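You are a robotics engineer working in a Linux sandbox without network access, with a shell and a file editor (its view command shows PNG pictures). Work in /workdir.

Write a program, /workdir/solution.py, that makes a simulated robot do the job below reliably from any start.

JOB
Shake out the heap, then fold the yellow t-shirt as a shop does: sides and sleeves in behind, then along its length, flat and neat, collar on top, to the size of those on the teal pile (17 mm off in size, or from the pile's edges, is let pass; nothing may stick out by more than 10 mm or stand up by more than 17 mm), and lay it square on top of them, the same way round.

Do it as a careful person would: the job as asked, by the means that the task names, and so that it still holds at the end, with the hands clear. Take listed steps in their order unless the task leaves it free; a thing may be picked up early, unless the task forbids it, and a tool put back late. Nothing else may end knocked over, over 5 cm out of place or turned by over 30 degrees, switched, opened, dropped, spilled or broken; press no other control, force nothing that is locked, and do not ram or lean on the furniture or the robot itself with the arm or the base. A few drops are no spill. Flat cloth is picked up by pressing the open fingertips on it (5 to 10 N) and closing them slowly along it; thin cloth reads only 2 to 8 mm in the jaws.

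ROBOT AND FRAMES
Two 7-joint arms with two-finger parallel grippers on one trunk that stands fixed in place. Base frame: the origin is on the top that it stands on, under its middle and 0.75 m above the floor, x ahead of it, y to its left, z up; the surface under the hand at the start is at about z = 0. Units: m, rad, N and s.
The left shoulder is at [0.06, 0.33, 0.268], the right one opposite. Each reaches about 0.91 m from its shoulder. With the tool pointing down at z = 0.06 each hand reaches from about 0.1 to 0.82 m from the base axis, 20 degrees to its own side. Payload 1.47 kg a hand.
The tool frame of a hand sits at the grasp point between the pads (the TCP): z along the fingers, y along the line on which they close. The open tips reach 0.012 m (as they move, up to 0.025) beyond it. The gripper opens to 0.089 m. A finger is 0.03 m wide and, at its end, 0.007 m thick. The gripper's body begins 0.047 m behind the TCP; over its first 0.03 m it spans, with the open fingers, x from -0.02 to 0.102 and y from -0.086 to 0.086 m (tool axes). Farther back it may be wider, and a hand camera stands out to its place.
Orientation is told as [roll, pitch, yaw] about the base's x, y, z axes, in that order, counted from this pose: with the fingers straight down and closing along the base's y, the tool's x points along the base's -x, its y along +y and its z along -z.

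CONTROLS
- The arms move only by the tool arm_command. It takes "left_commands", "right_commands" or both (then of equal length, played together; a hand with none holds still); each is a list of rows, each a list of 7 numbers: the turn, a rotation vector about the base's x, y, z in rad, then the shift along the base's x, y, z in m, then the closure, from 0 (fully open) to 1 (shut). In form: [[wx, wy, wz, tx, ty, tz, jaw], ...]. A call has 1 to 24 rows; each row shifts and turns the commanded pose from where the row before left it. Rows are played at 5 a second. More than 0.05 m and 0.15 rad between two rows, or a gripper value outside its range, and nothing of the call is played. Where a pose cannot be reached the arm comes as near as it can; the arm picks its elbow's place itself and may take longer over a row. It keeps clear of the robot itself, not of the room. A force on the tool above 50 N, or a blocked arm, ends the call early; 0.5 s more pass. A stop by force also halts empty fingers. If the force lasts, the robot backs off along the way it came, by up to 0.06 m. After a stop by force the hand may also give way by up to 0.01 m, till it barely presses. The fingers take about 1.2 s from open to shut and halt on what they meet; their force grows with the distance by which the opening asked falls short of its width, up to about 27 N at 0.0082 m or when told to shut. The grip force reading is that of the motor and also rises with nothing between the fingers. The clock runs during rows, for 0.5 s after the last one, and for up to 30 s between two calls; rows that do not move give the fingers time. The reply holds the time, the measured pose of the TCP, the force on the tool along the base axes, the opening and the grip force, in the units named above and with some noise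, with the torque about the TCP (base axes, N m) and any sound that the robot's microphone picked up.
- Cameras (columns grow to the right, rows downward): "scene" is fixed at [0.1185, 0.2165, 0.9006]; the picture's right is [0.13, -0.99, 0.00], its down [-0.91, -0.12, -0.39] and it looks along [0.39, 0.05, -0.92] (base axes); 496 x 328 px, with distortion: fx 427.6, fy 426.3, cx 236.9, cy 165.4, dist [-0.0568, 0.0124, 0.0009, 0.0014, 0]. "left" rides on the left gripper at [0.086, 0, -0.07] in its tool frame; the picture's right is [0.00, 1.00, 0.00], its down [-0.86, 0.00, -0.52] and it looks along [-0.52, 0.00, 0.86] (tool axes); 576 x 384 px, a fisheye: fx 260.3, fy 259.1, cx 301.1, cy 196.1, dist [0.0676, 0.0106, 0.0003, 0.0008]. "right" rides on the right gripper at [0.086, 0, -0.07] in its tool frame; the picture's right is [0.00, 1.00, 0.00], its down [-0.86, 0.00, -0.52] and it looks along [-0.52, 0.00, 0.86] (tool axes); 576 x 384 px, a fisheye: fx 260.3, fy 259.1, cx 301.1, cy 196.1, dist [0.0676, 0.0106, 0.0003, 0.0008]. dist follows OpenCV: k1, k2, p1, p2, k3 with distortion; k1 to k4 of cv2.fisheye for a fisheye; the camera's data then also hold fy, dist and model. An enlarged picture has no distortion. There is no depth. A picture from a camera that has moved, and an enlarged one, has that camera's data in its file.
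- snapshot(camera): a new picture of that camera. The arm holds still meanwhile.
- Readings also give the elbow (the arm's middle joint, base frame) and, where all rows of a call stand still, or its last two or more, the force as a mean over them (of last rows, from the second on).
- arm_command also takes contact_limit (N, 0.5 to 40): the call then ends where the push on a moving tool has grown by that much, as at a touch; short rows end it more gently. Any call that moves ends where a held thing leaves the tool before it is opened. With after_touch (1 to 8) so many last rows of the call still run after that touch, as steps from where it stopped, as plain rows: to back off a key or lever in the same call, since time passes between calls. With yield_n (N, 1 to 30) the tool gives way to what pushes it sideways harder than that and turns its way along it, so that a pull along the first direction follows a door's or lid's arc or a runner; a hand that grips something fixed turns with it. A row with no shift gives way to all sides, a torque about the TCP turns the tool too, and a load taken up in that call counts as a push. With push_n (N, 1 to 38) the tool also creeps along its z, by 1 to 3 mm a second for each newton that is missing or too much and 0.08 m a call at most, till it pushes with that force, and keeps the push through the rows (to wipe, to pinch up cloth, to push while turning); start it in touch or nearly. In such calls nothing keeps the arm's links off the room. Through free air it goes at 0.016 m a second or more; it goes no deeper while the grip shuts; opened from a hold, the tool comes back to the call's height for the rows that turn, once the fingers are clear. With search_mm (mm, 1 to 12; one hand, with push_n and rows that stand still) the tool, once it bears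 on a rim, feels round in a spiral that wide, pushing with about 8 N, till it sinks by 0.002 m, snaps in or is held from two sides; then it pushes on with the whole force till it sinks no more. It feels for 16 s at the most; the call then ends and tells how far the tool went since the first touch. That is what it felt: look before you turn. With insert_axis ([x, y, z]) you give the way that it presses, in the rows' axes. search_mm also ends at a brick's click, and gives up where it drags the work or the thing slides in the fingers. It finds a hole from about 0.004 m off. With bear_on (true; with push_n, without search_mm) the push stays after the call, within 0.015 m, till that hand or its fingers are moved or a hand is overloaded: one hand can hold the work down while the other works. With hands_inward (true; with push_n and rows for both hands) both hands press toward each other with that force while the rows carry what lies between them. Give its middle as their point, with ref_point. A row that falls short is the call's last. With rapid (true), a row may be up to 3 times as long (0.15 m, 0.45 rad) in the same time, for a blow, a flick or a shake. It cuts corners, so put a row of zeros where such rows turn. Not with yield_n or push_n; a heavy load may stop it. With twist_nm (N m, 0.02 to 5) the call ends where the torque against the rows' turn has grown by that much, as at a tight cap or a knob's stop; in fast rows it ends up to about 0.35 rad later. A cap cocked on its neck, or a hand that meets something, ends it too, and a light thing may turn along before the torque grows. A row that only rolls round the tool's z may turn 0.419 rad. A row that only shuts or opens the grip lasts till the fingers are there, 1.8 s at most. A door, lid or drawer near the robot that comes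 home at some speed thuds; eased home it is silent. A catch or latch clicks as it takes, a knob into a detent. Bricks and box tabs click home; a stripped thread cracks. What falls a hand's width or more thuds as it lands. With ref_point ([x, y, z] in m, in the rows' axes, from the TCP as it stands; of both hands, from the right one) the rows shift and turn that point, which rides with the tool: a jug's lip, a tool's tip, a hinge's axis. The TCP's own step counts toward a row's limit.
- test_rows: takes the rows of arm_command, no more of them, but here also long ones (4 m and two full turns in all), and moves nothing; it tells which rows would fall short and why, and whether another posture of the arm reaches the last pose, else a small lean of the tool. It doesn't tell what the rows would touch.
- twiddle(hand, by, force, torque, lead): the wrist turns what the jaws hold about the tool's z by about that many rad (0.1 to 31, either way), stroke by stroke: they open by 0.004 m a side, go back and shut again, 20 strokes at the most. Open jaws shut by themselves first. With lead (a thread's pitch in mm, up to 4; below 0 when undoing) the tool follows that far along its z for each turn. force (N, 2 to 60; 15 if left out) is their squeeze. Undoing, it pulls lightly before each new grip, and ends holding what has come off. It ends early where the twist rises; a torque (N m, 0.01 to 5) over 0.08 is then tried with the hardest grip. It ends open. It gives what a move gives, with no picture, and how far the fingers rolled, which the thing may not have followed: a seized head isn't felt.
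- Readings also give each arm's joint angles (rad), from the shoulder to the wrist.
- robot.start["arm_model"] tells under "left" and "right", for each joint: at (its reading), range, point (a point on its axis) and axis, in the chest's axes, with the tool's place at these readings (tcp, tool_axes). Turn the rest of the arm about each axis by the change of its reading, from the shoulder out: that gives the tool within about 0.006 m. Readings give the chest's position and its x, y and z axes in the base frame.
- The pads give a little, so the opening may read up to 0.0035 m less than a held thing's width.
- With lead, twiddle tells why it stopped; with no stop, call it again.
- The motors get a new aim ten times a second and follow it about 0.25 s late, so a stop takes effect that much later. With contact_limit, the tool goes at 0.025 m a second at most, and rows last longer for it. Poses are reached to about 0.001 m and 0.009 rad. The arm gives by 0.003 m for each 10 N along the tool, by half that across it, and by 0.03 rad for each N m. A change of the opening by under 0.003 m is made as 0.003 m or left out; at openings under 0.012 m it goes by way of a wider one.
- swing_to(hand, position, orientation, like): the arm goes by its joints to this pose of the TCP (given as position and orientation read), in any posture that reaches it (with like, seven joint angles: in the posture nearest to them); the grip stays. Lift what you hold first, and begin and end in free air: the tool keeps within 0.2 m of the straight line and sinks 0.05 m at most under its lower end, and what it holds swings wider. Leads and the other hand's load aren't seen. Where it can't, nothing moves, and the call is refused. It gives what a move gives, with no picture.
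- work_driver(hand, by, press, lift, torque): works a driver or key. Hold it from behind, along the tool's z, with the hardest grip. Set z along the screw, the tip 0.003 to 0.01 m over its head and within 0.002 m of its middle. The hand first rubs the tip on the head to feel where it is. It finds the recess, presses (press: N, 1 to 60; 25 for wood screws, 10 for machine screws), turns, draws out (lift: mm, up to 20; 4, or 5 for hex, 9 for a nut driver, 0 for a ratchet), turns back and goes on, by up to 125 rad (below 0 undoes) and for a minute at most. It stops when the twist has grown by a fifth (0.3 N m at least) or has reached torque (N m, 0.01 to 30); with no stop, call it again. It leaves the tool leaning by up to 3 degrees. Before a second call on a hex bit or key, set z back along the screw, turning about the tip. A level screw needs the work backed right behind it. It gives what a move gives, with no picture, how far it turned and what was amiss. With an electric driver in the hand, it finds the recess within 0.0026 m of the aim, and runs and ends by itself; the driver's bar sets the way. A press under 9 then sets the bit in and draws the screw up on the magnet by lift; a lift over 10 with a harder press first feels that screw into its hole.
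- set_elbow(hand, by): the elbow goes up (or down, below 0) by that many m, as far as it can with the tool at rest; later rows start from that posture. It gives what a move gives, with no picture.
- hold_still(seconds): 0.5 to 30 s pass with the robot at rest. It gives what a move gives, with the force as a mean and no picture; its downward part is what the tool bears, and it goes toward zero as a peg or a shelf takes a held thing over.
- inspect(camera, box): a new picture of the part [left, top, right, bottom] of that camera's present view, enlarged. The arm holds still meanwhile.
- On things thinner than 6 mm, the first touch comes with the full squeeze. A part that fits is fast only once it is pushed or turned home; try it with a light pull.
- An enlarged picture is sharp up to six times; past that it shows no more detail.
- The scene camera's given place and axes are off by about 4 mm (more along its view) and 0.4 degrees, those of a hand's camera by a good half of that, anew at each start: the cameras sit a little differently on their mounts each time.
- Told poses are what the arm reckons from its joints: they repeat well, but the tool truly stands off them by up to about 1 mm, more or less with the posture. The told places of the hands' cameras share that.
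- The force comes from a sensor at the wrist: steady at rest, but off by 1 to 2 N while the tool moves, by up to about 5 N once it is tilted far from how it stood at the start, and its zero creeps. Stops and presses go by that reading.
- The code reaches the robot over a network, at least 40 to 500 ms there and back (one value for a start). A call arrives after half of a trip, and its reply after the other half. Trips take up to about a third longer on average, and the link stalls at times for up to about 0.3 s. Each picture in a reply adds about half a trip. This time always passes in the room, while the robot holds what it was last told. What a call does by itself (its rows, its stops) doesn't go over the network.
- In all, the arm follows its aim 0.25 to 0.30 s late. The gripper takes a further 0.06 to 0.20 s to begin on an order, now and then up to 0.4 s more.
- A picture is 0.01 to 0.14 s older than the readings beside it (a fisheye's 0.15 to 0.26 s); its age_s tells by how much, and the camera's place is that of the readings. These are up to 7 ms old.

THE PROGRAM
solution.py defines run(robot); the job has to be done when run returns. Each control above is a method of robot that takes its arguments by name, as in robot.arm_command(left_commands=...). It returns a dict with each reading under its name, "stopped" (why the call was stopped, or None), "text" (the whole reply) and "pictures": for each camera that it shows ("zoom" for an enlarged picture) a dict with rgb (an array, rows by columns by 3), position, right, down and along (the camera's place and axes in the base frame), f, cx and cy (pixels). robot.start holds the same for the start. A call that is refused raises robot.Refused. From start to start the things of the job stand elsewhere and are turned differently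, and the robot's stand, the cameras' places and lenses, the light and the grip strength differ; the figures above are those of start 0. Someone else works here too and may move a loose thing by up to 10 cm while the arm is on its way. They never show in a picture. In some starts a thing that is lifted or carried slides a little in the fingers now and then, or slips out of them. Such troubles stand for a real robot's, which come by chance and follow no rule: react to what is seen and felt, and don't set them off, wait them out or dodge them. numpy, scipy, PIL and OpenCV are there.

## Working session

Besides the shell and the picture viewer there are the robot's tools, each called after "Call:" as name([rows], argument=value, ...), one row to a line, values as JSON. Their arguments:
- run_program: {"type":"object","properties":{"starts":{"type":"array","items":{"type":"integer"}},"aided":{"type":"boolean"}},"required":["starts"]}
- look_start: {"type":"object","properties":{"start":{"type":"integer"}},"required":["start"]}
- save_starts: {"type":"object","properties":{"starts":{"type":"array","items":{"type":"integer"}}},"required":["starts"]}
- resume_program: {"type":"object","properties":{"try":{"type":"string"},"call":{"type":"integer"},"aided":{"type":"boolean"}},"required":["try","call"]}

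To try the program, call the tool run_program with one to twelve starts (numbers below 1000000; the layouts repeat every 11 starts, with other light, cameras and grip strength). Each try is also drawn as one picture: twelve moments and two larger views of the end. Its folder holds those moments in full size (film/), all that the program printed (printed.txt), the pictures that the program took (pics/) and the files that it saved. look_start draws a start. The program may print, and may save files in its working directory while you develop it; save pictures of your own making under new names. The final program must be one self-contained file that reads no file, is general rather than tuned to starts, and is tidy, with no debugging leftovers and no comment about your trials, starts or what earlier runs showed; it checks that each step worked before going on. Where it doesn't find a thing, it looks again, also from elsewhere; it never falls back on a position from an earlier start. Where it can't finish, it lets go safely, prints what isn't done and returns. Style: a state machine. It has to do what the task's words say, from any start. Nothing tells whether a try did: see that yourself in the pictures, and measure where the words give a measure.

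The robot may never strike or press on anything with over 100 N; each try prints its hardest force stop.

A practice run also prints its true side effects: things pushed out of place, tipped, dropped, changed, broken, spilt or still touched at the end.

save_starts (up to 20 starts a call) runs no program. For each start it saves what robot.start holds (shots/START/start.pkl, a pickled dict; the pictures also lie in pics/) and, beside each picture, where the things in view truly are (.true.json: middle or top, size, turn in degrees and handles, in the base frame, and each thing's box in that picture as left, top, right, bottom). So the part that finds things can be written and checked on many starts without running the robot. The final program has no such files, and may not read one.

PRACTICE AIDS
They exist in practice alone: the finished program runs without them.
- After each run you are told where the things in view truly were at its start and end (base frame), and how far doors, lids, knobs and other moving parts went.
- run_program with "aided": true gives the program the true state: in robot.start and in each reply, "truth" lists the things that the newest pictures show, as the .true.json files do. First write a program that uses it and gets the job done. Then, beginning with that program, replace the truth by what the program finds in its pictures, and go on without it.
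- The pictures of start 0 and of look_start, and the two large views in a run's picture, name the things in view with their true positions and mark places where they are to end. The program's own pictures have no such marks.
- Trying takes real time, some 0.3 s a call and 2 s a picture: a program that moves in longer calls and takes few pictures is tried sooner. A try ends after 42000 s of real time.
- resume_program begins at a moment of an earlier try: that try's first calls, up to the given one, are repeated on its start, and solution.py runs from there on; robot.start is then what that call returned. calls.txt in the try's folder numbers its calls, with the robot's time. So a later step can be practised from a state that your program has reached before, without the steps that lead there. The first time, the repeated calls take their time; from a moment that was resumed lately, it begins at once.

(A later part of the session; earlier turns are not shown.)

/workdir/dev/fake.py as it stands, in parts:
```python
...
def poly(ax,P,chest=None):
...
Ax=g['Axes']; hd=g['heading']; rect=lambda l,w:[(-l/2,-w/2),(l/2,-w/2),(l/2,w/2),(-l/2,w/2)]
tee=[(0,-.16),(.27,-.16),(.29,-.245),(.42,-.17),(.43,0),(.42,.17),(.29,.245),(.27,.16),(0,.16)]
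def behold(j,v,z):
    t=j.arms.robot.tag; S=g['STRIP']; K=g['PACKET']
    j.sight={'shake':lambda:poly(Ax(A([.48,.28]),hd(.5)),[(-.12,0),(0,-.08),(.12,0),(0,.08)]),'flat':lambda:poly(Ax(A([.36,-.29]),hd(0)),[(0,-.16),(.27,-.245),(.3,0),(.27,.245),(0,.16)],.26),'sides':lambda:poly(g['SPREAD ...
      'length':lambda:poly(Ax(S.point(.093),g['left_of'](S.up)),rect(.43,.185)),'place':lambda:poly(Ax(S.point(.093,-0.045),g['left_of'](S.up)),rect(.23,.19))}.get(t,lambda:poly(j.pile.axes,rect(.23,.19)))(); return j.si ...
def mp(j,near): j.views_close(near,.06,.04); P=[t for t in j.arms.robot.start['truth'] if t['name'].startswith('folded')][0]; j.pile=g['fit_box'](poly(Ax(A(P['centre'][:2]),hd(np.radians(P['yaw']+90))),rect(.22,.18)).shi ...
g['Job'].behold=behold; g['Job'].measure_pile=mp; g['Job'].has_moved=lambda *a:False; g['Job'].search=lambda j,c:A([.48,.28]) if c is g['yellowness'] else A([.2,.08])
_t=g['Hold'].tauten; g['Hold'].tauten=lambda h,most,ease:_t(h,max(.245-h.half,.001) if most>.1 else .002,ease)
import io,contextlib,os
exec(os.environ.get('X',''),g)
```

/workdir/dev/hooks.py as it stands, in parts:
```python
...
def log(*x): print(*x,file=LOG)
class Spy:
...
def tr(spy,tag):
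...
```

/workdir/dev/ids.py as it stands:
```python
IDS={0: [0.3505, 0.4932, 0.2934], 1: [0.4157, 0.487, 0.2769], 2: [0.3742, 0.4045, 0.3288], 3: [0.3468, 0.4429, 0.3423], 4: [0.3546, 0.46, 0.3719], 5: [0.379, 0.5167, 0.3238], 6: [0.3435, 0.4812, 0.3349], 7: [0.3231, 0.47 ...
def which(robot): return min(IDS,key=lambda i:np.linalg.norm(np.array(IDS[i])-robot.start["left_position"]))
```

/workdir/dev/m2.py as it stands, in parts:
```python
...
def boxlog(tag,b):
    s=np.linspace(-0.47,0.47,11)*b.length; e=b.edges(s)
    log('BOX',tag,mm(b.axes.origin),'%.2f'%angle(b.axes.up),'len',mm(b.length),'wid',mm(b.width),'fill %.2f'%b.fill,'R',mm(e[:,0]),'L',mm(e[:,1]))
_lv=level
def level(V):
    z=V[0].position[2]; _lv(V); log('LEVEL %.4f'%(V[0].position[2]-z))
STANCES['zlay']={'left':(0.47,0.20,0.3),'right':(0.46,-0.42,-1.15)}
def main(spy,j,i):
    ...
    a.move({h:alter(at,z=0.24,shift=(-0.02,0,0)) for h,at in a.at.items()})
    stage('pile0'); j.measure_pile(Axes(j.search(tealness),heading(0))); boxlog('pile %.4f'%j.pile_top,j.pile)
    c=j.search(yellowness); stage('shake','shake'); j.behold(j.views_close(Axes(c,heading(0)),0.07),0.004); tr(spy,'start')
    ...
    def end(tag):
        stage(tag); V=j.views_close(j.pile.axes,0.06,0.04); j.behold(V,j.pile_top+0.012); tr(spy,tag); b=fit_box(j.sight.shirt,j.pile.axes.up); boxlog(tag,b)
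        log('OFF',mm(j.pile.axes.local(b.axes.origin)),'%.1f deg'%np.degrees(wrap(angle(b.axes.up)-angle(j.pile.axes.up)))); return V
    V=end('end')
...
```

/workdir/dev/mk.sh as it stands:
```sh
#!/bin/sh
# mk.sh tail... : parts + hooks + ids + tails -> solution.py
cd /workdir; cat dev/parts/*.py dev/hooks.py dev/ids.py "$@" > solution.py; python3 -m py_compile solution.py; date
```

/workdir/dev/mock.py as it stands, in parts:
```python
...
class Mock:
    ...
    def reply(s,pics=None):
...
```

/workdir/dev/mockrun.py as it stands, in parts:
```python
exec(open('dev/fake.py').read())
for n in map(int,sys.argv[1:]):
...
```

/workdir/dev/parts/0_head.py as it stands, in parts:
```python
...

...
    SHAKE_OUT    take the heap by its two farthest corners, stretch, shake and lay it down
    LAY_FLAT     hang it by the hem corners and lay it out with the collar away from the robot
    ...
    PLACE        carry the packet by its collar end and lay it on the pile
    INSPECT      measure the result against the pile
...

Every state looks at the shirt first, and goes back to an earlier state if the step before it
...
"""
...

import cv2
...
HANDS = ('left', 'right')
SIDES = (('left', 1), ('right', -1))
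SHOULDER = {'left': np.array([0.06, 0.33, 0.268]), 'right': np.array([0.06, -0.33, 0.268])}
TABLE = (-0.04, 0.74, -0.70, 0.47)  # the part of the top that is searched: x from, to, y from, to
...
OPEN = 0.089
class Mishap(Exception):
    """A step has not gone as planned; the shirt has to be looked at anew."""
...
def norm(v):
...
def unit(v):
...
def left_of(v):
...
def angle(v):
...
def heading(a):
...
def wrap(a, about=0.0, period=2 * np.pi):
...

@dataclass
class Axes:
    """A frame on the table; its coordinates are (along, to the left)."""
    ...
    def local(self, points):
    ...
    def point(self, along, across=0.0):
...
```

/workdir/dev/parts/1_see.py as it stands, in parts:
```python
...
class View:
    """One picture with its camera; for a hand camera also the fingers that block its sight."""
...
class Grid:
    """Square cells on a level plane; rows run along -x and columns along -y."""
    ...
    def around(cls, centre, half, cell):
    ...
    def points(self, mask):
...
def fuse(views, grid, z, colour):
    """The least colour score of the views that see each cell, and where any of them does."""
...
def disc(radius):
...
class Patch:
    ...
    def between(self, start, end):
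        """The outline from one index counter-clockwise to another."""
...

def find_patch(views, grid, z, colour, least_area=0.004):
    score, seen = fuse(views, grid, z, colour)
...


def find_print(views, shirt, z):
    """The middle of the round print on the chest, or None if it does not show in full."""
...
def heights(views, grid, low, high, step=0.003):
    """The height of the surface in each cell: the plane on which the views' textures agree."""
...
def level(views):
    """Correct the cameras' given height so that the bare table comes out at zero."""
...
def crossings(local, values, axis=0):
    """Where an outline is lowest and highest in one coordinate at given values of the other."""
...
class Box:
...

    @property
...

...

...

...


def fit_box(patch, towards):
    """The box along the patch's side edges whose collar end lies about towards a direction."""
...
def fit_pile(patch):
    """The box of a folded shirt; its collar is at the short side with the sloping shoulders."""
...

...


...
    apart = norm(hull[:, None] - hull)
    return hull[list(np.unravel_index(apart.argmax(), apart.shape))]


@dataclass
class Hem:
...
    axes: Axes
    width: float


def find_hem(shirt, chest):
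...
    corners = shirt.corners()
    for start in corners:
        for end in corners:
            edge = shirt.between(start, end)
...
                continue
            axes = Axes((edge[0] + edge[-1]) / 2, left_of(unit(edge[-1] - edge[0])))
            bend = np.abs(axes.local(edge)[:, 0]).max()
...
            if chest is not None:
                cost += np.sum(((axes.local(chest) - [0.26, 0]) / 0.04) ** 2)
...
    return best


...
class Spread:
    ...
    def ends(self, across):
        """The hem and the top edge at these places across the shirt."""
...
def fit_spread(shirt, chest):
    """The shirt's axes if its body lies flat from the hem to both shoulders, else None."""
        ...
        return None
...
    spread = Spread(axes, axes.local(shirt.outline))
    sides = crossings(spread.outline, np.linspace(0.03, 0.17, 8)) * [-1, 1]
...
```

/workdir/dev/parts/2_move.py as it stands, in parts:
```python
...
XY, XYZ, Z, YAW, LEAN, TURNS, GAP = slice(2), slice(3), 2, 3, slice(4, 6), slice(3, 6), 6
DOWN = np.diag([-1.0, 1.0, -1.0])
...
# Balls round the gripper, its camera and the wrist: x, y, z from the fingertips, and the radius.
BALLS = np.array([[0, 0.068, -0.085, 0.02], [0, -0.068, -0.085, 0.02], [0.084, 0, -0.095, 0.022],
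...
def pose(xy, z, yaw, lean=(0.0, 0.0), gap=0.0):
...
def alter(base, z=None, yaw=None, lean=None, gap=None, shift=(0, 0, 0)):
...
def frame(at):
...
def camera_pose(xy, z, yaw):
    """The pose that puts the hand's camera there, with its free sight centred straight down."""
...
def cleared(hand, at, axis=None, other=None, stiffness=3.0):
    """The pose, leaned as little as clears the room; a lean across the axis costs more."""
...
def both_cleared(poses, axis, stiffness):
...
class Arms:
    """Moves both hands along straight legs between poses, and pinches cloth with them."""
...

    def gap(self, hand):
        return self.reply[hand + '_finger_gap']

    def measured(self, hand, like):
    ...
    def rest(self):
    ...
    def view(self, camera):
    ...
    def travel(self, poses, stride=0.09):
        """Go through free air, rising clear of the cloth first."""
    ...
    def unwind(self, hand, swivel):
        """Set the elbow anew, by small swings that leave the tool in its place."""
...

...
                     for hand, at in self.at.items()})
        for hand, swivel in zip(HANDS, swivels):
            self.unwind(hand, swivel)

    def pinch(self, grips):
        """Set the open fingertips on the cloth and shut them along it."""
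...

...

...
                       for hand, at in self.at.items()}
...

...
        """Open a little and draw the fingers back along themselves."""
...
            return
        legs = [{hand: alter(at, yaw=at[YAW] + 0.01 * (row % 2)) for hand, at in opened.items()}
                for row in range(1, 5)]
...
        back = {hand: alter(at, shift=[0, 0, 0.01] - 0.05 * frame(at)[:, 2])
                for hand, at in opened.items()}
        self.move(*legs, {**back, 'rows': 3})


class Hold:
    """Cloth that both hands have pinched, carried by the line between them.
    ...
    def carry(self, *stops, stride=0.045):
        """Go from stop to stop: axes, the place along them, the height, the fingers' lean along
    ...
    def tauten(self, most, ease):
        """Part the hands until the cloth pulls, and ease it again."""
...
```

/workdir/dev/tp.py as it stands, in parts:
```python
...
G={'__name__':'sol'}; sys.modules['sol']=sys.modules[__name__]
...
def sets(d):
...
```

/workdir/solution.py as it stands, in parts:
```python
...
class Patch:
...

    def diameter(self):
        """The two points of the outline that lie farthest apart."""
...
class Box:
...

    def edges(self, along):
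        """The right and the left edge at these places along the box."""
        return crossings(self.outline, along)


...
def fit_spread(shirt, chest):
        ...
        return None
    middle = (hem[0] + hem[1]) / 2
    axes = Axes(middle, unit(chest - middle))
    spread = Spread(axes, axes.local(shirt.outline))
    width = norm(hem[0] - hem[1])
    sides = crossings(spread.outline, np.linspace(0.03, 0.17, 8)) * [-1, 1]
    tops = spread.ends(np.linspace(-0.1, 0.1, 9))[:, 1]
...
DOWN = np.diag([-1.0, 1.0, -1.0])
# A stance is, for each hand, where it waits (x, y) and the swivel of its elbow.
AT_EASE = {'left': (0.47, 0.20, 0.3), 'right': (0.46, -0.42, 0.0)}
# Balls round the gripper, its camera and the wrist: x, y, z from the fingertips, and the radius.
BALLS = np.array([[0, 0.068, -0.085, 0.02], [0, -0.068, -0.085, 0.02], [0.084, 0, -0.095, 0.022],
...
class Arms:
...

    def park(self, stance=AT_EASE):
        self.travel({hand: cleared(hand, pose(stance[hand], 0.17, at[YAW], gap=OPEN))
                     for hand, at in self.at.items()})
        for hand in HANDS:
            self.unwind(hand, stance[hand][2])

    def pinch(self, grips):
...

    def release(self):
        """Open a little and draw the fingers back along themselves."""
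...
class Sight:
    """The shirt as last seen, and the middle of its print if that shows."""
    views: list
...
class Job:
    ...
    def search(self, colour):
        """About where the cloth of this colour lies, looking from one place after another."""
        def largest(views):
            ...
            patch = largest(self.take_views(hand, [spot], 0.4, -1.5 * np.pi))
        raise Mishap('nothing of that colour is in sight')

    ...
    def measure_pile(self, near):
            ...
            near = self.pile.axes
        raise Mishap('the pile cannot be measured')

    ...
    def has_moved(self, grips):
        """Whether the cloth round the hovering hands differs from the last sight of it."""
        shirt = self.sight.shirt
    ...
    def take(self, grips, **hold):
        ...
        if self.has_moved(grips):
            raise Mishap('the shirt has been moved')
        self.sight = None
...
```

```bash
cd /workdir; cat > dev/parts/3_job.py <<'E'
# ---------------------------------------------------------------- the steps

PRESS_Z = 0.0005   # fingertips at this height press on flat cloth with 5 to 10 N
SPLAY = 0.12       # hands that pinch close together lean apart by this much
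# The lines at which the hands let go of the shirt, clear of the pile and within both arms' reach.
SHAKEN = Axes(np.array([0.62, -0.27]), heading(0.0))
SPREAD = Axes(np.array([0.245, -0.29]), heading(0.2))
STRIP = Axes(np.array([0.385, -0.11]), heading(-0.52))
T = dict(open=0.022, a_less=0.0, hem_less=0.002, short=0.005, low4=0.012, gap5=0.06, in5=0.022, half5=0.066,
         lean5=-0.2, drop5=0.016, forward=0.0, turn5=0.0, half6=0.058, in6=0.004, gap6=0.036)


def ridge(gap):
    """How deep in the jaws the top of a ridge lies that was pinched up from this opening."""
    return gap / 2 - 0.004


def crosswise(axes, half, z, gap, splay=0.0):
    """Grips on both sides of the axes' origin whose jaws close along the axes."""
    yaw = wrap(angle(axes.up)) - 1.5 * np.pi
    grips = {hand: pose(axes.point(0, sign * half), z, yaw, -sign * splay * left_of(axes.up), gap)
             for hand, sign in SIDES}
    return both_cleared(grips, left_of(axes.up), 100)


def lengthwise(left, right, gap):
    """Grips on a line whose jaws close across it."""
    line = unit(left - right)
    grips = {'left': pose(left, PRESS_Z, angle(line) - 2 * np.pi, gap=gap),
             'right': pose(right, PRESS_Z, angle(line) - np.pi, gap=gap)}
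    return both_cleared(grips, line, 100)


def tip_grips(left, right):
    """Grips just inside two opposite tips of a heap, each given as x, y and the height under it."""
    across = unit((left - right)[XY])
    jaws = heading(angle(across) + 0.25)
    lean = 0.4 * left_of(jaws) * np.sign(left_of(jaws) @ (right - SHOULDER['right'])[XY])
    left = pose(left[XY] - 0.012 * across, left[Z] + PRESS_Z, angle(across) - np.pi, gap=0.042)
    right = pose(right[XY] + 0.012 * across, right[Z] + PRESS_Z, angle(jaws) - 1.5 * np.pi, lean, 0.05)
    return {'left': cleared('left', left, across, None, 100),
            'right': cleared('right', right, left_of(jaws), None, 100)}


def shake(hold, *stop):
    axes, along, z, lean = stop
    hold.carry(*((axes, along + sway, z, lean) for sway in (0.03, -0.03, 0.03, -0.03)), stride=0.07)


def shake_out(hold, goal):
    """Stretch the heap between the hands, shake it and lay it down moving away from the robot."""
    start = hold.start
    halfway = Axes((start.origin + [0.38, 0.0]) / 2, heading(angle(start.up) / 2))
    aloft = (Axes(np.array([0.37, np.clip(start.origin[1], -0.2, 0.03)]), goal.up), 0, 0.39, 0.3)
    hold.half = max(min(hold.half - 0.02, 0.2), 0.09)
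    hold.carry((start, 0, 0.1, 0.1), (halfway, 0, 0.26, 0.2), aloft)
    hold.tauten(0.29 - hold.half, 0.008)
    hold.carry(aloft, (goal, -0.29, 0.41, 0.2))
    shake(hold, goal, -0.29, 0.41, 0.2)
    hold.carry((goal, -0.32, 0.34, 0.1), (goal, -0.27, 0.29, 0.15), (goal, -0.12, 0.12, 0.2),
               (goal, -0.01, 0.025, 0.25), (goal, 0, 0.012, 0.3))


def lay_flat(hold, goal):
    """Hang the shirt by its hem and lay it down, collar first, moving towards the robot."""
    hold.carry((goal, 0.22, 0.25, 0.6), (goal, 0.33, 0.42, 1.15), (goal, 0.39, 0.445, 1.35),
               *[(goal, 0.4, 0.445, 1.35)] * 3)
    hold.carry((goal, 0.385, 0.41, 1.3), (goal, 0.33, 0.35, 1.1), (goal, 0.2, 0.215, 0.7),
               (goal, 0.06, 0.07, 0.4), (goal, 0.015, 0.022, 0.3), (goal, 0, 0.009, 0.3))


def fold_sides(hold, goal, top_width, hem_width):
    """Hang the shirt by one fold line; lay the far side down, then the front back over it."""
    def askew(along, by):
        return Axes(goal.point(along), heading(angle(goal.up) - by / hold.half)), 0

    reach = (top_width + hem_width) / 2 + 0.005
    slant, turn = (top_width - hem_width) / 2, reach - 0.025
    hold.carry((goal, 0.02, 0.2, 0.2), (goal, 0, 0.37, 0.4), *[(goal, 0, 0.38, 0.4)] * 2)
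    hold.tauten(0.025, 0.005)
    hold.carry(*((*askew(2 * reach - z, 2 * slant), z, 0.3) for z in (0.355, 0.27)),
               (*askew(2 * reach - turn, slant), turn, 0.3, slant),
               (goal, reach - 0.033, reach - 0.043, 0.35, slant),
               (goal, 0.44 * reach, 0.55 * reach, 0.5, slant / 2), (goal, 0.02, 0.045, 0.6),
               (goal, 0, 0.012 + 0.82 * hold.depth, 0.6))


def fold_length(hold, hem_part):
    """Raise the strip by its middle till the hem swings under, and lay it down, fold last."""
    start, high = hold.start, hem_part - T['low4']
    hold.half += 0.005
    hold.carry((start, 0.06, 0.12, 0.2), (start, 0.13, high - 0.02, 0.3), (start, 0.09, high, 0.3),
               (start, 0.02, high - 0.015, 0.3), (start, -0.06, 0.135, 0.4), (start, -0.12, 0.06, 0.5),
               (start, -0.145, 0.014 + 0.9 * hold.depth, 0.5))


def place(hold, goal, hanging, top):
    """Hang the packet by its collar end and lay it, fold first, on a surface at this height."""
    start = hold.start
    hold.carry((start, -0.08, 0.14, 0.2), (start, -0.14, hanging + 0.04, 0.3),
               *[(goal, -hanging - 0.004, top + hanging + 0.032, 0)] * 2)
    hold.carry((goal, 0.006 - hanging, top + hanging + 0.007, 0), (goal, -0.1, top + 0.118, -0.1),
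               (goal, -0.03, top + 0.032 + T['drop5'], 0.7 * T['lean5']),
               (goal, 0, top + T['drop5'] + 0.9 * hold.depth, T['lean5']))


def unfold(hold, goal):
    """Hang a folded shirt by its neck, shake it open and lay it down moving away from the robot."""
    start = hold.start
    hold.carry((start, -0.05, 0.18, 0.1), (Axes(np.array([0.33, -0.1]), unit(start.up + goal.up)), 0, 0.4, 0.4),
               (goal, -0.3, 0.47, 0.8))
    shake(hold, goal, -0.3, 0.47, 0.8)
    shake(hold, goal, -0.3, 0.47, 0.8)
    hold.carry((goal, -0.4, 0.43, 0.5), (goal, -0.35, 0.38, 0.4), (goal, -0.12, 0.14, 0.3),
               (goal, 0.01, 0.03, 0.3), (goal, 0.02, 0.015, 0.3))


E
cat > dev/parts/4_run.py <<'E'
# ---------------------------------------------------------------- the state machine

State = Enum('State', 'FIND_PILE SHAKE_OUT LAY_FLAT FOLD_SIDES FOLD_LENGTH PLACE INSPECT UNFOLD DONE')
# The elbows' swivels, left and right, from which the arms keep apart through each state.
SWIVELS = {State.SHAKE_OUT: (-0.9, -0.3), State.LAY_FLAT: (-0.2, -0.75), State.FOLD_SIDES: (0.1, -0.3),
           State.FOLD_LENGTH: (0.15, -0.3), State.PLACE: (0.5, -1.0), State.UNFOLD: (0.3, -0.9)}
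LOOKOUTS = (('left', (0.3, 0.2)), ('right', (0.35, -0.3)), ('left', (0.4, 0.0)), ('right', (0.3, -0.55)),
            ('left', (0.4, 0.35)))
OFF_LIMIT, STICK_OUT_LIMIT, STAND_UP_LIMIT = 0.017, 0.010, 0.017
LAST_RESTART = 750   # s; after this the shirt is no longer unfolded to begin anew
LAST_STEP = 1250     # s; after this no step is begun
MOST_MISHAPS = 12


@dataclass
class Sight:
    """The shirt as last seen, and the middle of its print if that shows."""
    views: list
    shirt: Patch
    chest: np.ndarray


class Job:
    """Each state is a method that looks, acts and returns the next state."""

    def __init__(self, robot):
        self.arms = Arms(robot)
        self.first_views = [View(robot.start, hand) for hand in HANDS]
        self.lies = None      # axes about in the shirt's middle, towards its collar
        self.sight = None     # valid until the shirt is touched
        self.doubted = None   # where the shirt lay when it last seemed to have been moved
        self.pile, self.pile_top = None, 0.0
        self.faults = []

    def run(self):
        steps = {State.FIND_PILE: self.find_pile, State.SHAKE_OUT: self.shake_out,
                 State.LAY_FLAT: self.lay_flat, State.FOLD_SIDES: self.fold_sides,
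                 State.FOLD_LENGTH: self.fold_length, State.PLACE: self.place,
                 State.INSPECT: self.inspect, State.UNFOLD: self.unfold}
        state, mishaps = State.FIND_PILE, 0
        while state is not State.DONE:
            if mishaps > MOST_MISHAPS or self.arms.time > LAST_STEP:
                self.faults = [f'the shirt is not folded and on the pile; it got as far as {state.name}']
                break
            self.state = state
            try:
                state = steps[state]()
            except Mishap as mishap:
                print(f'{state.name}: {mishap}')
                mishaps += 1
                self.let_go()
        self.let_go()
        print('Not done: ' + '; '.join(self.faults) if self.faults else 'The shirt lies folded on the pile.')

    def let_go(self):
        """Lay down what the hands hold, and take them out of the way."""
        self.sight = None
        for move in (self.arms.set_down, self.arms.release, self.arms.park):
            with suppress(Mishap):
                move()

    def may_restart(self):
        return self.arms.time < LAST_RESTART

    # ------------------------------------------------------------ looking

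    def take_views(self, hand, spots, z, yaw):
        views = []
        for spot in spots:
            self.arms.travel({hand: cleared(hand, camera_pose(spot, z, yaw))})
            self.arms.rest()
            views.append(self.arms.view(hand))
        if len(views) > 1:
            level(views)
        return views

    def views_wide(self, y):
        y = np.clip(y, -0.42, 0.25)
        hand = 'left' if y > -0.1 else 'right'
        return self.take_views(hand, [(0.37, y + k) for k in (0.15, 0, -0.15)], 0.43, -1.5 * np.pi)

    def views_close(self, axes, span, base=0.0):
        spots = [axes.point(k * span) for k in (-1, 0, 1)]
        return self.take_views('left', spots, base + 0.305, angle(axes.up) - 1.5 * np.pi)

    def search(self, colour):
        """About where the cloth of this colour lies, looking from one place after another."""
        def largest(views):
            patches = [find_patch([view], Grid(*TABLE, 0.004), 0.02, colour) for view in views]
            return max(filter(None, patches), key=lambda patch: patch.area, default=None)

        patch = largest(self.first_views)
        for hand, spot in LOOKOUTS:
            if patch and patch.area > 0.012:
                return patch.centre
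            self.first_views = []
            self.arms.park()
            patch = largest(self.take_views(hand, [spot], 0.4, -1.5 * np.pi))
        raise Mishap('nothing of that colour is in sight')

    def behold(self, views, z):
        shirt = find_patch(views, Grid(*TABLE), z, yellowness)
        return shirt and Sight(views, shirt, find_print(views, shirt, z))

    def look(self, z=0.004, span=None):
        """The whole shirt: from close by if a span is given, else or failing that from higher up."""
        for attempt in range(4):
            self.arms.park(SWIVELS.get(self.state, AT_EASE))
            if self.sight and self.sight.shirt.whole:
                return self.sight
            if self.lies is None:
                self.lies = Axes(self.search(yellowness), heading(0))
            if span and attempt < 2 and self.lies.origin[1] > -0.3:
                views = self.views_close(self.lies, span, self.ground(self.lies.origin))
            else:
                views = self.views_wide(self.lies.origin[1])
            self.sight = self.behold(views, z + self.ground(self.lies.origin))
            self.lies = self.sight and Axes(self.sight.shirt.centre, self.lies.up)
            if self.sight and self.sight.shirt.whole:
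                return self.sight
        raise Mishap('the shirt cannot be seen in full')

    def measure_pile(self, near):
        for _ in range(4):
            self.arms.park()
            views = self.views_close(near, 0.06, 0.04)
            grid = Grid.around(near.origin, 0.24, 0.0015)
            patch = find_patch(views, grid, 0.03, tealness, 0.02)
            if patch is None:
                near = Axes(self.search(tealness), near.up)
                continue
            middle = Grid.around(patch.centre, 0.06, 0.0015)
            top = float(np.median(heights(views, middle, 0, 0.12)))
            pile = fit_pile(find_patch(views, grid, top - 0.01, tealness, 0.01))
            if patch.whole and norm(pile.axes.origin - near.origin) < 0.03 and pile.axes.up @ near.up > 0.7:
                # A folded shirt's rounded edges and soft top reach a little beyond what is measured.
                self.pile = replace(pile, length=pile.length + 0.006, width=pile.width + 0.006)
                self.pile_top = top + 0.005
                return
            near = pile.axes
        raise Mishap('the pile cannot be measured')

    def beyond_pile(self, points):
        """How far points lie outside the pile's edges; below zero inside them."""
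        return (np.abs(self.pile.axes.local(points)) - self.pile.size / 2).max(-1)

    def ground(self, point):
        return self.pile_top if self.beyond_pile(point) < 0 else 0.0

    def clear_of_pile(self, line):
        """A line to let go at, shifted to the right if the pile is in the way."""
        shift = np.clip(self.pile.axes.origin[1] - 0.03, -0.1, 0)
        return Axes(line.origin + [0, shift], line.up)

    # ------------------------------------------------------------ taking hold

    def has_moved(self, grips):
        """Whether the cloth round the hovering hands differs from the last sight of it."""
        shirt = self.sight.shirt
        if self.doubted is not None and norm(shirt.centre - self.doubted) < 0.005:
            return False
        outer, inner = cv2.dilate(shirt.mask, disc(7)) > 0, cv2.erode(shirt.mask, disc(7)) > 0
        for hand, at in grips.items():
            score, seen = fuse([self.arms.view(hand)], shirt.grid, at[Z] + 0.004, yellowness)
            wrong = shirt.grid.points(seen & np.where(score > 0, ~outer, inner))
            if np.sum(norm(wrong - at[XY]) < 0.045) * shirt.grid.cell ** 2 > 0.0004:
                self.doubted = shirt.centre
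                return True
        return False

    def take(self, grips, **hold):
        self.first_views = []
        self.arms.travel({hand: alter(at, shift=(0, 0, 0.11)) for hand, at in grips.items()}, 0.08)
        if self.has_moved(grips):
            raise Mishap('the shirt has been moved')
        self.sight = None
        self.arms.pinch(grips)
        return Hold(self.arms, grips, **hold)

    def tips(self, sight):
        """Two tips to stretch the shirt by: the sleeves' ends if they can be told, else the farthest."""
        outline = sight.shirt.outline
        outline = outline[np.abs(self.beyond_pile(outline)) > 0.025]
        if len(outline) < 20:
            raise Mishap('the shirt has no edge that can be pinched')
        hem = find_hem(sight.shirt, sight.chest)
        tips = sleeve_ends(outline, hem) if hem else diameter(outline)
        tips = tips if (tips[0] - tips[1]) @ heading(0.8) > 0 else tips[::-1]
        return [np.r_[tip, self.ground(tip)] for tip in tips]

    # ------------------------------------------------------------ the states

    def find_pile(self):
        self.arms.move({hand: alter(at, z=0.24, shift=(-0.02, 0, 0)) for hand, at in self.arms.at.items()})
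        self.measure_pile(Axes(self.search(tealness), heading(0)))
        return State.SHAKE_OUT

    def shake_out(self):
        sight = self.look(span=0.07 if self.first_views else None)
        goal = self.clear_of_pile(SHAKEN)
        hold = self.take(tip_grips(*self.tips(sight)))
        self.lies = Axes(goal.point(-0.15), goal.up)
        shake_out(hold, goal)
        self.arms.release()
        return State.LAY_FLAT

    def lay_flat(self):
        sight = self.look()
        hem = find_hem(sight.shirt, sight.chest)
        goal = self.clear_of_pile(SPREAD)
        if hem is None or hem.axes.up @ goal.up < -0.2:
            return State.SHAKE_OUT
        line = Axes(hem.axes.point(0.013), hem.axes.up)
        hold = self.take(crosswise(line, hem.width / 2 - 0.018, PRESS_Z, 0.042))
        self.lies = Axes(goal.point(0.2), goal.up)
        lay_flat(hold, goal)
        self.arms.release()
        return State.FOLD_SIDES

    def fold_sides(self):
        sight = self.look()
        spread = fit_spread(sight.shirt, sight.chest)
        if spread is None:
            return State.SHAKE_OUT
        if spread.axes.up @ SPREAD.up < 0.85:
            return State.LAY_FLAT
        # The strip is made narrow, since its folds roll outwards each time that it hangs.
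        width, gap = self.pile.width - T['open'], 0.04
        at_top, at_hem = width / 2 - T['a_less'], width / 2 - T['hem_less']
        shoulder = spread.axes.point(spread.ends([at_top])[0, 1] - 0.017, at_top)
        hem = spread.axes.point(spread.ends([at_hem])[0, 0] + 0.014, at_hem)
        goal = self.clear_of_pile(STRIP)
        hold = self.take(lengthwise(shoulder, hem, gap), depth=ridge(gap))
        self.lies = Axes(goal.point(width / 2), left_of(goal.up))
        fold_sides(hold, goal, width + 0.008, width - 0.002)
        self.arms.release()
        return State.FOLD_LENGTH

    def fold_length(self):
        sight = self.look(0.008, span=0.125)
        strip = fit_box(sight.shirt, self.lies.up)
        if not is_strip(strip, sight.chest, self.pile) and self.may_restart():
            return State.UNFOLD if strip.fill > 0.75 else State.SHAKE_OUT
        panel, gap = self.pile.length - T['short'] - 0.004, 0.064
        line, width = strip.across(strip.length / 2 - panel)
        grips = crosswise(line, width / 2 - 0.016, PRESS_Z + 0.003, gap, SPLAY)
        hold = self.take(grips, depth=ridge(gap), splay=SPLAY)
        self.lies = Axes(line.point(-0.035), line.up)
        fold_length(hold, strip.length - panel)
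        self.arms.release()
        return State.PLACE

    def place(self):
        if self.beyond_pile(self.lies.origin) < 0.05:
            return State.INSPECT
        self.measure_pile(self.pile.axes)
        sight = self.look(0.015, span=0.06)
        packet = fit_box(sight.shirt, self.lies.up)
        if not is_packet(packet, sight.chest, self.pile) and self.may_restart():
            return State.UNFOLD if packet.fill > 0.75 else State.SHAKE_OUT
        line = packet.shoulders(T['in5'])
        along, across = packet.axes.local(line.origin)
        grips = crosswise(line, T['half5'], PRESS_Z + 0.001, T['gap5'], SPLAY)
        hold = self.take(grips, depth=ridge(T['gap5']), splay=0.22)
        self.lies = self.pile.axes
        square = Axes(self.pile.axes.origin, heading(angle(self.pile.axes.up) + T['turn5']))
        place(hold, Axes(square.point(along, across), square.up), along + packet.length / 2, self.pile_top)
        self.arms.release(T['forward'] * square.up)
        return State.INSPECT

    def inspect(self):
        sight = self.look(0.012, span=0.06)
        self.faults = find_faults(sight, self.pile, self.pile_top)
        if not self.faults or not self.may_restart():
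            return State.DONE
        print('INSPECT: ' + '; '.join(self.faults))
        return State.UNFOLD

    def unfold(self):
        sight = self.look(0.012, span=0.09)
        box = fit_box(sight.shirt, self.lies.up)
        line = box.shoulders(T['in6'], T['half6'])
        grips = crosswise(line, T['half6'], self.ground(box.axes.origin) + PRESS_Z, T['gap6'], 0.2)
        goal = self.clear_of_pile(SHAKEN)
        hold = self.take(grips, depth=ridge(T['gap6']), splay=0.25)
        self.lies = Axes(goal.point(-0.2), goal.up)
        unfold(hold, goal)
        self.arms.release()
        return State.LAY_FLAT


def is_strip(box, chest, pile):
    return (chest is not None and box.fill > 0.84 and abs(box.length - 2 * pile.length) < 0.06
            and abs(box.width - pile.width) < 0.025)


def is_packet(box, chest, pile):
    return chest is not None and box.fill > 0.8 and np.all(np.abs(box.size - pile.size) < [0.02, 0.035])


def find_faults(sight, pile, pile_top):
    """In what the shirt on the pile misses the job's measures."""
    box = fit_box(sight.shirt, pile.axes.up)
    outline = pile.axes.local(sight.shirt.outline)
    teal = find_patch(sight.views, sight.shirt.grid, pile_top - 0.015, tealness, 0.0005)
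    measures = (
        ('its size is off', np.abs(box.size - pile.size).max(), OFF_LIMIT),
        ("it is off the pile's edges", np.abs(np.abs([outline.min(0), outline.max(0)]) - pile.size / 2).max(),
         OFF_LIMIT),
        ('the pile has been moved', (np.abs(pile.axes.local(teal.outline)) - pile.size / 2).max() if teal else 0,
         OFF_LIMIT),
        ('a part sticks out', box.stick_out(), STICK_OUT_LIMIT),
        ('a part stands up', stand_up(sight.views, sight.shirt, pile_top), STAND_UP_LIMIT))
    log('MEASURES', [round(1000 * float(m[1])) for m in measures])
    faults = [f'{what} by {1000 * value:.0f} mm' for what, value, limit in measures if value > limit]
    if sight.chest is None or box.axes.local(sight.chest)[0] > 0:
        faults.append('its front does not lie on top the right way round')
    return faults


def run(robot):
    Job(robot).run()
E
python3 - <<'E'
p='dev/parts/0_head.py'; s=open(p).read()
s=s.replace("from dataclasses import dataclass\n","from contextlib import suppress\nfrom dataclasses import dataclass, replace\nfrom enum import Enum\n")
s=s.replace("    INSPECT      measure the result against the pile\n","    INSPECT      measure the result against the pile\n    UNFOLD       hang a badly folded shirt by its neck and shake it open, to begin anew\n")
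s=s.replace("    SHAKE_OUT    take","    FIND_PILE    measure the teal pile\n    SHAKE_OUT    take")
open(p,'w').write(s)
p='dev/parts/1_see.py'; s=open(p).read()
a=s.index("    def diameter(self):"); b=s.index("def find_patch")
s=s[:a].rstrip()+"\n\n\n"+s[b:]
s=s.replace('''    def edges(self, along):
        """The right and the left edge at these places along the box."""
        return crossings(self.outline, along)
''','''    @property
    def size(self):
        return np.array([self.length, self.width])

    def across(self, along):
        """Axes halfway between the side edges at this place along the box, and the width there."""
        right, left = crossings(self.outline, [along])[0]
        return Axes(self.axes.point(along, (right + left) / 2), self.axes.up), left - right

    def shoulders(self, inset, half=0.072):
        """Axes on the line that runs this far inside the shoulders."""
        middle = crossings(self.outline, [self.length / 2 - 0.05]).mean()
        along = np.nanmean(crossings(self.outline, [middle - half, middle + half], axis=1)[:, 1])
        return Axes(self.axes.point(along - inset, middle), self.axes.up)

    def stick_out(self):
        """How far the side edges and the fold reach beyond where most of each lies."""
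        shares = np.linspace(-0.4, 0.4, 41)
        sides = crossings(self.outline, shares * self.length) * [-1, 1]
        fold = -crossings(self.outline, shares * self.width, axis=1)[:, 0]
        return max(np.nanmax(edge) - np.nanmedian(edge) for edge in (*sides.T, fold))
''')
a=s.index("def find_hem"); b=s.index("@dataclass\nclass Spread")
s=s[:a]+'''def stand_up(views, shirt, base):
    """By how much the highest part of a folded shirt rises above most of it."""
    grid = Grid.around(shirt.centre, 0.15, 0.0015)
    inside = cv2.erode(find_patch(views, grid, base + 0.02, yellowness).mask, disc(10)) > 0
    surface = heights(views, grid, base - 0.01, base + 0.08)[inside]
    return np.percentile(surface, 98) - np.median(surface)


def diameter(outline):
    """The two points of an outline that lie farthest apart."""
    hull = cv2.convexHull(outline.astype(np.float32))[:, 0].astype(float)
    apart = norm(hull[:, None] - hull)
    return hull[list(np.unravel_index(apart.argmax(), apart.shape))]


@dataclass
class Hem:
    """Axes from the middle of the hem into the shirt, and the hem's width."""
    axes: Axes
    width: float


def find_hem(shirt, chest):
    """The straight edge between two corners that is most like a hem, if there is one."""
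    best, least = None, 9.0
    corners = shirt.corners()
    for start in corners:
        for end in corners:
            edge = shirt.between(start, end)
            width = norm(edge[-1] - edge[0])
            if not 0.22 < width < 0.36:
                continue
            axes = Axes((edge[0] + edge[-1]) / 2, left_of(unit(edge[-1] - edge[0])))
            bend = np.abs(axes.local(edge)[:, 0]).max()
            cost = (bend / 0.012) ** 2 + ((width - 0.315) / 0.04) ** 2
            if chest is not None:
                cost += np.sum(((axes.local(chest) - [0.26, 0]) / 0.04) ** 2)
            if cost < least:
                best, least = Hem(axes, width), cost
    return best


def sleeve_ends(outline, hem):
    """The points that reach farthest to either side, away from the hem."""
    along, across = hem.axes.local(outline).T
    bonus = np.minimum(along - 0.2, 0)
    return outline[[np.argmax(bonus + across), np.argmax(bonus - across)]]


'''+s[b:]
s=s.replace('''    middle = (hem[0] + hem[1]) / 2
    axes = Axes(middle, unit(chest - middle))
''','''    axes, width = Axes(hem.axes.origin, unit(chest - hem.axes.origin)), hem.width
''').replace("    width = norm(hem[0] - hem[1])\n","")
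open(p,'w').write(s)
p='dev/parts/2_move.py'; s=open(p).read()
s=s.replace('''# A stance is, for each hand, where it waits (x, y) and the swivel of its elbow.
AT_EASE = {'left': (0.47, 0.20, 0.3), 'right': (0.46, -0.42, 0.0)}
''','''WAITING = {'left': (0.47, 0.20), 'right': (0.46, -0.42)}   # where the hands wait between steps
AT_EASE = (0.3, 0.0)                                       # the swivels of the left and right elbow
''')
s=s.replace('''    def park(self, stance=AT_EASE):
        self.travel({hand: cleared(hand, pose(stance[hand], 0.17, at[YAW], gap=OPEN))
                     for hand, at in self.at.items()})
        for hand in HANDS:
            self.unwind(hand, stance[hand][2])
''','''    def park(self, swivels=AT_EASE):
        self.travel({hand: cleared(hand, pose(WAITING[hand], 0.17, at[YAW], gap=OPEN))
                     for hand, at in self.at.items()})
        for hand, swivel in zip(HANDS, swivels):
            self.unwind(hand, swivel)
''')
s=s.replace('''    def gap(self, hand):''','''    @property
    def time(self):
        return self.reply['time']

    def gap(self, hand):''')
a=s.index("    def release(self):"); b=s.index("class Hold:")
s=s[:a]+'''    def shut_hands(self):
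        return {hand: at for hand, at in self.at.items() if at[GAP] < OPEN - 0.001}

    def set_down(self):
        """Bring down cloth that hangs from a hand, drawing it out over the free part of the table."""
        if any(at[Z] > 0.15 for at in self.shut_hands().values()):
            middle = (self.at['left'] + self.at['right']) / 2
            shift = np.r_[[0.5, -0.22] - middle[XY], 0]
            lowered = {hand: alter(at, z=0.07, lean=at[LEAN] - middle[LEAN], shift=shift)
                       for hand, at in self.at.items()}
            self.move(both_cleared(lowered, heading(0), 3.0))

    def release(self, forward=np.zeros(2)):
        """Open a little and draw the fingers back along themselves."""
        opened = {hand: alter(at, gap=max(at[GAP], 0.025)) for hand, at in self.shut_hands().items()}
        if not opened:
            return
        legs = [{hand: alter(at, yaw=at[YAW] + 0.01 * (row % 2)) for hand, at in opened.items()}
                for row in range(1, 5)]
        if norm(forward):
            legs = [{hand: alter(at, gap=2 * norm(forward) * k, shift=np.r_[forward * k * (k > 0.5), 0.001 * row])
                     for hand, at in opened.items()} for row, k in enumerate((0.3, 0.45, 0.6, 0.8, 1, 1, 1), 1)]
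            legs = [{hand: alter(at, yaw=at[YAW] + 0.01 * (row % 2)) for hand, at in leg.items()} for row, leg in enumerate(legs, 1)]
            opened = legs[-1]
        back = {hand: alter(at, shift=[0, 0, 0.01] - 0.05 * frame(at)[:, 2])
                for hand, at in opened.items()}
        self.move(*legs, {**back, 'rows': 3})


'''+s[b:]
open(p,'w').write(s)
E
```

```text
(no output)
```

```bash
cd /workdir; python3 - <<'E'
p='dev/parts/4_run.py'; s=open(p).read()
a=s.index("    def look(self"); b=s.index("    def measure_pile")
s=s[:a]+'''    def look(self, z=0.004, span=None):
        """The whole shirt: from close by if a span is given, else or failing that from higher up."""
        for attempt in range(4):
            self.arms.park(SWIVELS.get(self.state, AT_EASE))
            if self.sight is None:
                base = self.ground(self.lies.origin)
                if span and attempt < 2 and self.lies.origin[1] > -0.3:
                    views = self.views_close(self.lies, span, base)
                else:
                    views = self.views_wide(self.lies.origin[1])
                self.sight = self.behold(views, base + z)
            seen, self.sight = self.sight, None
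            self.lies = Axes(seen.shirt.centre if seen else self.search(yellowness), self.lies.up)
            if seen and seen.shirt.whole:
                self.sight = seen
                return seen
        raise Mishap('the shirt cannot be seen in full')

'''+s[b:]
s=s.replace('''heading(0)))
        return State.SHAKE_OUT
''','''heading(0)))
        self.lies = Axes(self.search(yellowness), heading(0))
        return State.SHAKE_OUT
''')
s=s.replace('''        sight = self.look(0.012, span=0.06)
        self.faults''','''        sight = self.look(0.012, span=0.06)
        if self.beyond_pile(self.lies.origin) >= 0.05:
            return State.PLACE
        self.faults''')
s=s.replace('''    return (chest is not None and box.fill > 0.84 and abs(box.length - 2 * pile.length) < 0.06
            and abs(box.width - pile.width) < 0.025)''','''    return (chest is not None and box.axes.local(chest)[0] > 0 and box.fill > 0.84
            and np.all(np.abs(box.size - pile.size * [2, 1]) < [0.06, 0.03]))''')
s=s.replace('''    return chest is not None and box.fill > 0.8 and np.all(np.abs(box.size - pile.size) < [0.02, 0.035])''','''    return (chest is not None and box.axes.local(chest)[0] < 0 and box.fill > 0.8
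            and np.all(np.abs(box.size - pile.size) < [0.02, 0.035]))''')
s=s.replace("        self.faults = []\n","        self.state, self.faults = State.FIND_PILE, []\n")
s=s.replace('''        state, mishaps = State.FIND_PILE, 0
        while state is not State.DONE:''','''        mishaps = 0
        while self.state is not State.DONE:''').replace("{state.name}","{self.state.name}").replace("            self.state = state\n","").replace("                state = steps[state]()","                self.state = steps[self.state]()")
open(p,'w').write(s)
import pickle,glob,numpy as np
I={int(f.split('/')[1]):np.round(pickle.load(open(f,'rb'))['left_position'],4).tolist() for f in glob.glob('shots/*/start.pkl')}
open('dev/ids.py','w').write('IDS=%r\ndef which(robot): return min(IDS,key=lambda i:np.linalg.norm(np.array(IDS[i])-robot.start["left_position"]))\n'%I)
E
cat > dev/spy.py <<'E'

def mm(v): return np.round(np.asarray(v,float)*1e3).astype(int).tolist() if np.isfinite(v).all() else np.round(np.asarray(v,float)*1e3).tolist()
def boxlog(tag,b):
    s=np.linspace(-0.47,0.47,11)*b.length; e=crossings(b.outline,s)
    log('BOX',tag,mm(b.axes.origin),'%.3f'%angle(b.axes.up),'len',mm(b.length),'wid',mm(b.width),'fill %.2f'%b.fill,'R',mm(e[:,0]),'L',mm(e[:,1]))
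_lv=level
def level(V):
    z=V[0].position[2]; _lv(V); log('LEVEL %.4f'%(V[0].position[2]-z))
TAGS=dict(find_pile='pile0',shake_out='shake',lay_flat='flat',fold_sides='sides',fold_length='length',place='place',inspect='end',unfold='unfold')
class Stop(Exception): pass
class Dev(Job):
    def before(s,tag): pass
    def after(s,tag,nxt): return nxt
    def measure_pile(s,near):
        spy=s.arms.robot; t=spy.tag; spy.tag='pile'; Job.measure_pile(s,near); boxlog('pile %.4f'%s.pile_top,s.pile); spy.tag=t
    def look(s,*a,**k):
        spy=s.arms.robot; g=Job.look(s,*a,**k); tr(spy,spy.tag); log('SEEN',mm(g.shirt.centre),'area %.3f'%g.shirt.area,g.chest)
        if spy.tag in('length','place','end','unfold'):
            b=fit_box(g.shirt,s.lies.up); boxlog(dict(length='strip',place='packet').get(spy.tag,spy.tag),b)
            if spy.tag=='end': log('OFF',mm(s.pile.axes.local(b.axes.origin)),'%.1f deg'%np.degrees(wrap(angle(b.axes.up)-angle(s.pile.axes.up))))
        return g
def _wrap(name,tag):
    def f(s):
        s.arms.robot.tag=tag; log('STATE',tag,'%.0f'%s.arms.time); s.before(tag)
        try: nxt=getattr(Job,name)(s)
        except Mishap as m: log('MISHAP',m); raise
        return s.after(tag,nxt)
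    setattr(Dev,name,f)
for _n,_t in TAGS.items(): _wrap(_n,_t)
def go(j):
    try: j.run()
    except Stop as m: print('stop',m)
    except Exception as m:
        import traceback; log(traceback.format_exc()[-600:]); print('CRASH',j.arms.robot.tag,repr(m)[:80])
E
cat > dev/m3.py <<'E'
class J(Dev):
    t1=None
    def may_restart(s): return False
    def before(s,tag):
        if s.t1 and tag=='sides':
            g=s.look()
            if fit_spread(g.shirt,g.chest): raise Stop('flat again')
        if s.arms.time>(s.t1+135 if s.t1 else 430): s.look(); raise Stop('time')
    def after(s,tag,nxt):
        if tag=='end' and not s.t1: s.t1=s.arms.time; print(s.faults); return State.UNFOLD
        return nxt
def run(robot):
    i=(which(robot)-100)%12; r=i%4; k=i//4
    T.update([dict(),dict(lean5=0,drop5=0.014,forward=0.03),dict(lean5=-0.1,drop5=0.032,forward=0.025),dict(lean5=0.3,drop5=0.016,forward=0.022)][r])
    T.update([dict(short=0.005,gap5=0.06,in5=0.022),dict(short=0.008,gap5=0.05,in5=0.018,low4=0.02),dict(short=0.003,gap5=0.06,in5=0.027,low4=0.018)][k])
    T.update(open=[0.022,0.029][(r+k)%2],**[dict(half6=0.056,in6=0.003,gap6=0.036),dict(half6=0.07,in6=0.008,gap6=0.04)][(r//2+k)%2])
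    log('variant',i,T); go(J(Spy(robot)))
E
sed -i 's#dev/ids.py "\$@"#dev/ids.py dev/spy.py "$@"#' dev/mk.sh
python3 - <<'E'
p='dev/fake.py'; s=open(p).read()
a=s.index("def behold"); b=s.index("_t=g['Hold']")
s=s[:a]+'''def behold(j,v,z):
    t=j.arms.robot.tag; L=j.lies; c=j.clear_of_pile
    return {'shake':lambda:poly(Ax(A([.48,.28]),hd(.5)),[(-.12,0),(0,-.08),(.12,0),(0,.08)]) if L.origin[1]>0 else poly(c(g['SPREAD']),tee,.26),
      'flat':lambda:poly(c(Ax(A([.34,-.29]),hd(0))),[(0,-.16),(.27,-.245),(.3,0),(.27,.245),(0,.16)],.26),'sides':lambda:poly(c(g['SPREAD']),tee,.26),
      'length':lambda:poly(L,rect(.435,.166),.04)}.get(t,lambda:poly(L,rect(.224,.19),-.06))()
def mp(j,near):
    j.arms.park(); j.views_close(near,.06,.04); P=[t for t in j.arms.robot.start['truth'] if t['name'].startswith('folded')][0]
    j.pile=g['fit_box'](poly(Ax(A(P['centre'][:2])+eval(os.environ.get('DP','0')),hd(np.radians(P['yaw']+90))),rect(.226,.186)).shirt,hd(0)); j.pile_top=.041
g['Job'].behold=behold; g['Job'].measure_pile=mp; g['Job'].has_moved=lambda *a:False; g['Job'].search=lambda j,c:A([.48,.28]) if c is g['yellowness'] else A([.2,.08])
g['find_faults']=lambda *a:[]
'''+s[b:]
open(p,'w').write(s)
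E
dev/mk.sh dev/m3.py; python3 dev/mockrun.py 100 101 102 103 104 105 106 107 108 109 110 111 2>&1 | cut -c1-250 | tail -40
```

```text
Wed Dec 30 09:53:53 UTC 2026
[]
stop flat again
100 272 sw 0.069
[]
stop flat again
101 269 sw 0.064 place arms cam/axis -0.004;
[]
stop flat again
102 270 sw 0.066
[]
stop flat again
103 270 sw 0.073 shake arms fore/wrist -0.002; shake arms fore/axis -0.002;
[]
stop flat again
104 272 sw 0.068 place right j7 -0.095; unfold left fore pole -0.002;
[]
stop flat again
105 269 sw 0.065 unfold left fore pole -0.011;
[]
stop flat again
106 270 sw 0.067
[]
stop flat again
107 269 sw 0.064
[]
stop flat again
108 268 sw 0.067 length arms wrist/fore -0.004; length arms axis/fore -0.004;
[]
stop flat again
109 267 sw 0.070 unfold left fore pole -0.009;
[]
stop flat again
110 272 sw 0.065 unfold left fore pole -0.004;
[]
stop flat again
111 270 sw 0.065 place arms cam/axis -0.001;
```

```bash
cd /workdir/dev; cat > gates.py <<'E'
"""gates.py RUN..: the program's checks on recorded views"""
from tp import *
G['log']=lambda *a: print(*a[1:],end=' ')
for run in sys.argv[1:]:
  for d in runs(run):
    print(d.split('/')[-1],end=': '); pile=None
    for t,c,V,L in sets(d):
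        ax=boxof(L)
        if t.startswith('pile'):
            grid=Grid.around(np.mean([v.position[:2] for v in V],0),0.24,0.0015); p=find_patch(V,grid,0.03,tealness,0.02); b=fit_pile(find_patch(V,grid,0.027,tealness,0.01)); pile=replace(b,length=b.length+.006,width=b.width+.006); print('P%d'%p.whole,end=' '); continue
        if t not in('length','place','end','flat','sides'): continue
        z={'length':.008,'place':.015,'end':.053}.get(t,.004); s=find_patch(V,Grid(*TABLE),z,yellowness); ch=find_print(V,s,z); print(t[:2]+'w'*s.whole,end='')
        if t=='flat': print(int(bool(find_hem(s,ch))),end=' ')
        elif t=='sides': print(int(bool(fit_spread(s,ch))),end=' ')
        elif ax is None: pass
        elif t=='length': b=fit_box(s,ax.up); print(int(is_strip(b,ch,pile)),'%.2f'%b.fill,end=' ')
        elif t=='place': b=fit_box(s,ax.up); print(int(is_packet(b,ch,pile)),'%.2f'%b.fill,end=' ')
        else: print(len(find_faults(Sight(V,s,ch),pile,0.041)),end=' ')
    print()
E
python3 gates.py 014 015 2>&1 | cut -c1-160 | tail -30
```

```text
014_start0: P1 P1 flw1 siw1 lew1 0.88 P1 plw1 0.85 enw[13, 15, 0, 7, 16] 0 
014_start1: P1 P1 flw1 siw1 lew1 0.88 P1 plw0 0.85 en[65, 55, -4, 35, 14] 3 
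014_start2: P1 P1 flw1 siw1 lew1 0.88 P1 plw1 0.85 enw[17, 12, 0, 4, 5] 0 
014_start3: P1 P1 flw1 siw1 le1 0.85 P1 plw1 0.87 enw[22, 15, 0, 13, 9] 3 
014_start4: P1 P1 flw1 siw1 lew1 0.87 P1 plw1 0.86 enw[20, 12, 0, 6, 10] 1 
014_start5: P1 flw1 siw1 lew1 0.94 P1 plw0 0.77 enw[111, 60, 0, 39, 34] 4 
014_start6: P1 P1 flw1 siw1 lew1 0.91 P1 plw1 0.88 enw[25, 17, 0, 3, 12] 1 
014_start7: P1 P1 flw1 siw1 lew1 0.88 P1 plw1 0.86 en[68, 53, -6, 25, 18] 4 
014_start8: P1 P1 flw1 siw1 lew1 0.90 P1 plw0 0.82 enw[35, 17, 0, 11, 17] 4 
014_start9: P1 P1 flw1 siw1 lew1 0.91 P1 plw1 0.87 enw[22, 11, 0, 5, 11] 1 
014_start10: P0 P1 flw1 siw1 lew1 0.88 P1 plw1 0.84 enw[29, 25, 0, 13, 10] 3 
014_start11: P1 flw1 siw1 lew1 0.89 P1 plw1 0.89 enw[26, 29, 0, 4, 13] 2 
015_start0: P1 P1 flw1 siw1 lew1 0.92 P1 plw1 0.87 en[38, 49, -4, 45, 20] 5 
015_start1: P1 P1 flw1 siw1 P1 
015_start2: P1 P1 flw1 siw1 lew1 0.87 P1 plw1 0.84 enw[12, 9, 0, 4, 9] 0 
015_start3: P1 P1 flw1 siw1 P1 
015_start4: P1 P1 flw1 siw1 lew1 0.89 P1 plw1 0.85 enw[28, 21, 0, 9, 12] 2 
015_start5: P1 flw1 siw1 P1 lew0 0.79 
015_start6: P1 P1 flw1 siw1 lew1 0.92 P1 plw1 0.87 enw[11, 17, 0, 4, 16] 1 
015_start7: P1 P1 flw1 siw1 P1 lew1 0.85 enw[56, 46, -3, 9, 17] 3 
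015_start8: P1 P1 flw1 siw1 le1 0.92 P1 plw1 0.86 enw[24, 19, 0, 4, 10] 2 
015_start9: P1 P1 flw1 siw1 P1 lew1 0.86 
015_start10: P0 P1 flw1 siw1 lew1 0.93 P1 plw1 0.87 enw[15, 17, 0, 4, 6] 0 
015_start11: P1 flw1 siw1 P1 lew0 0.79 
```

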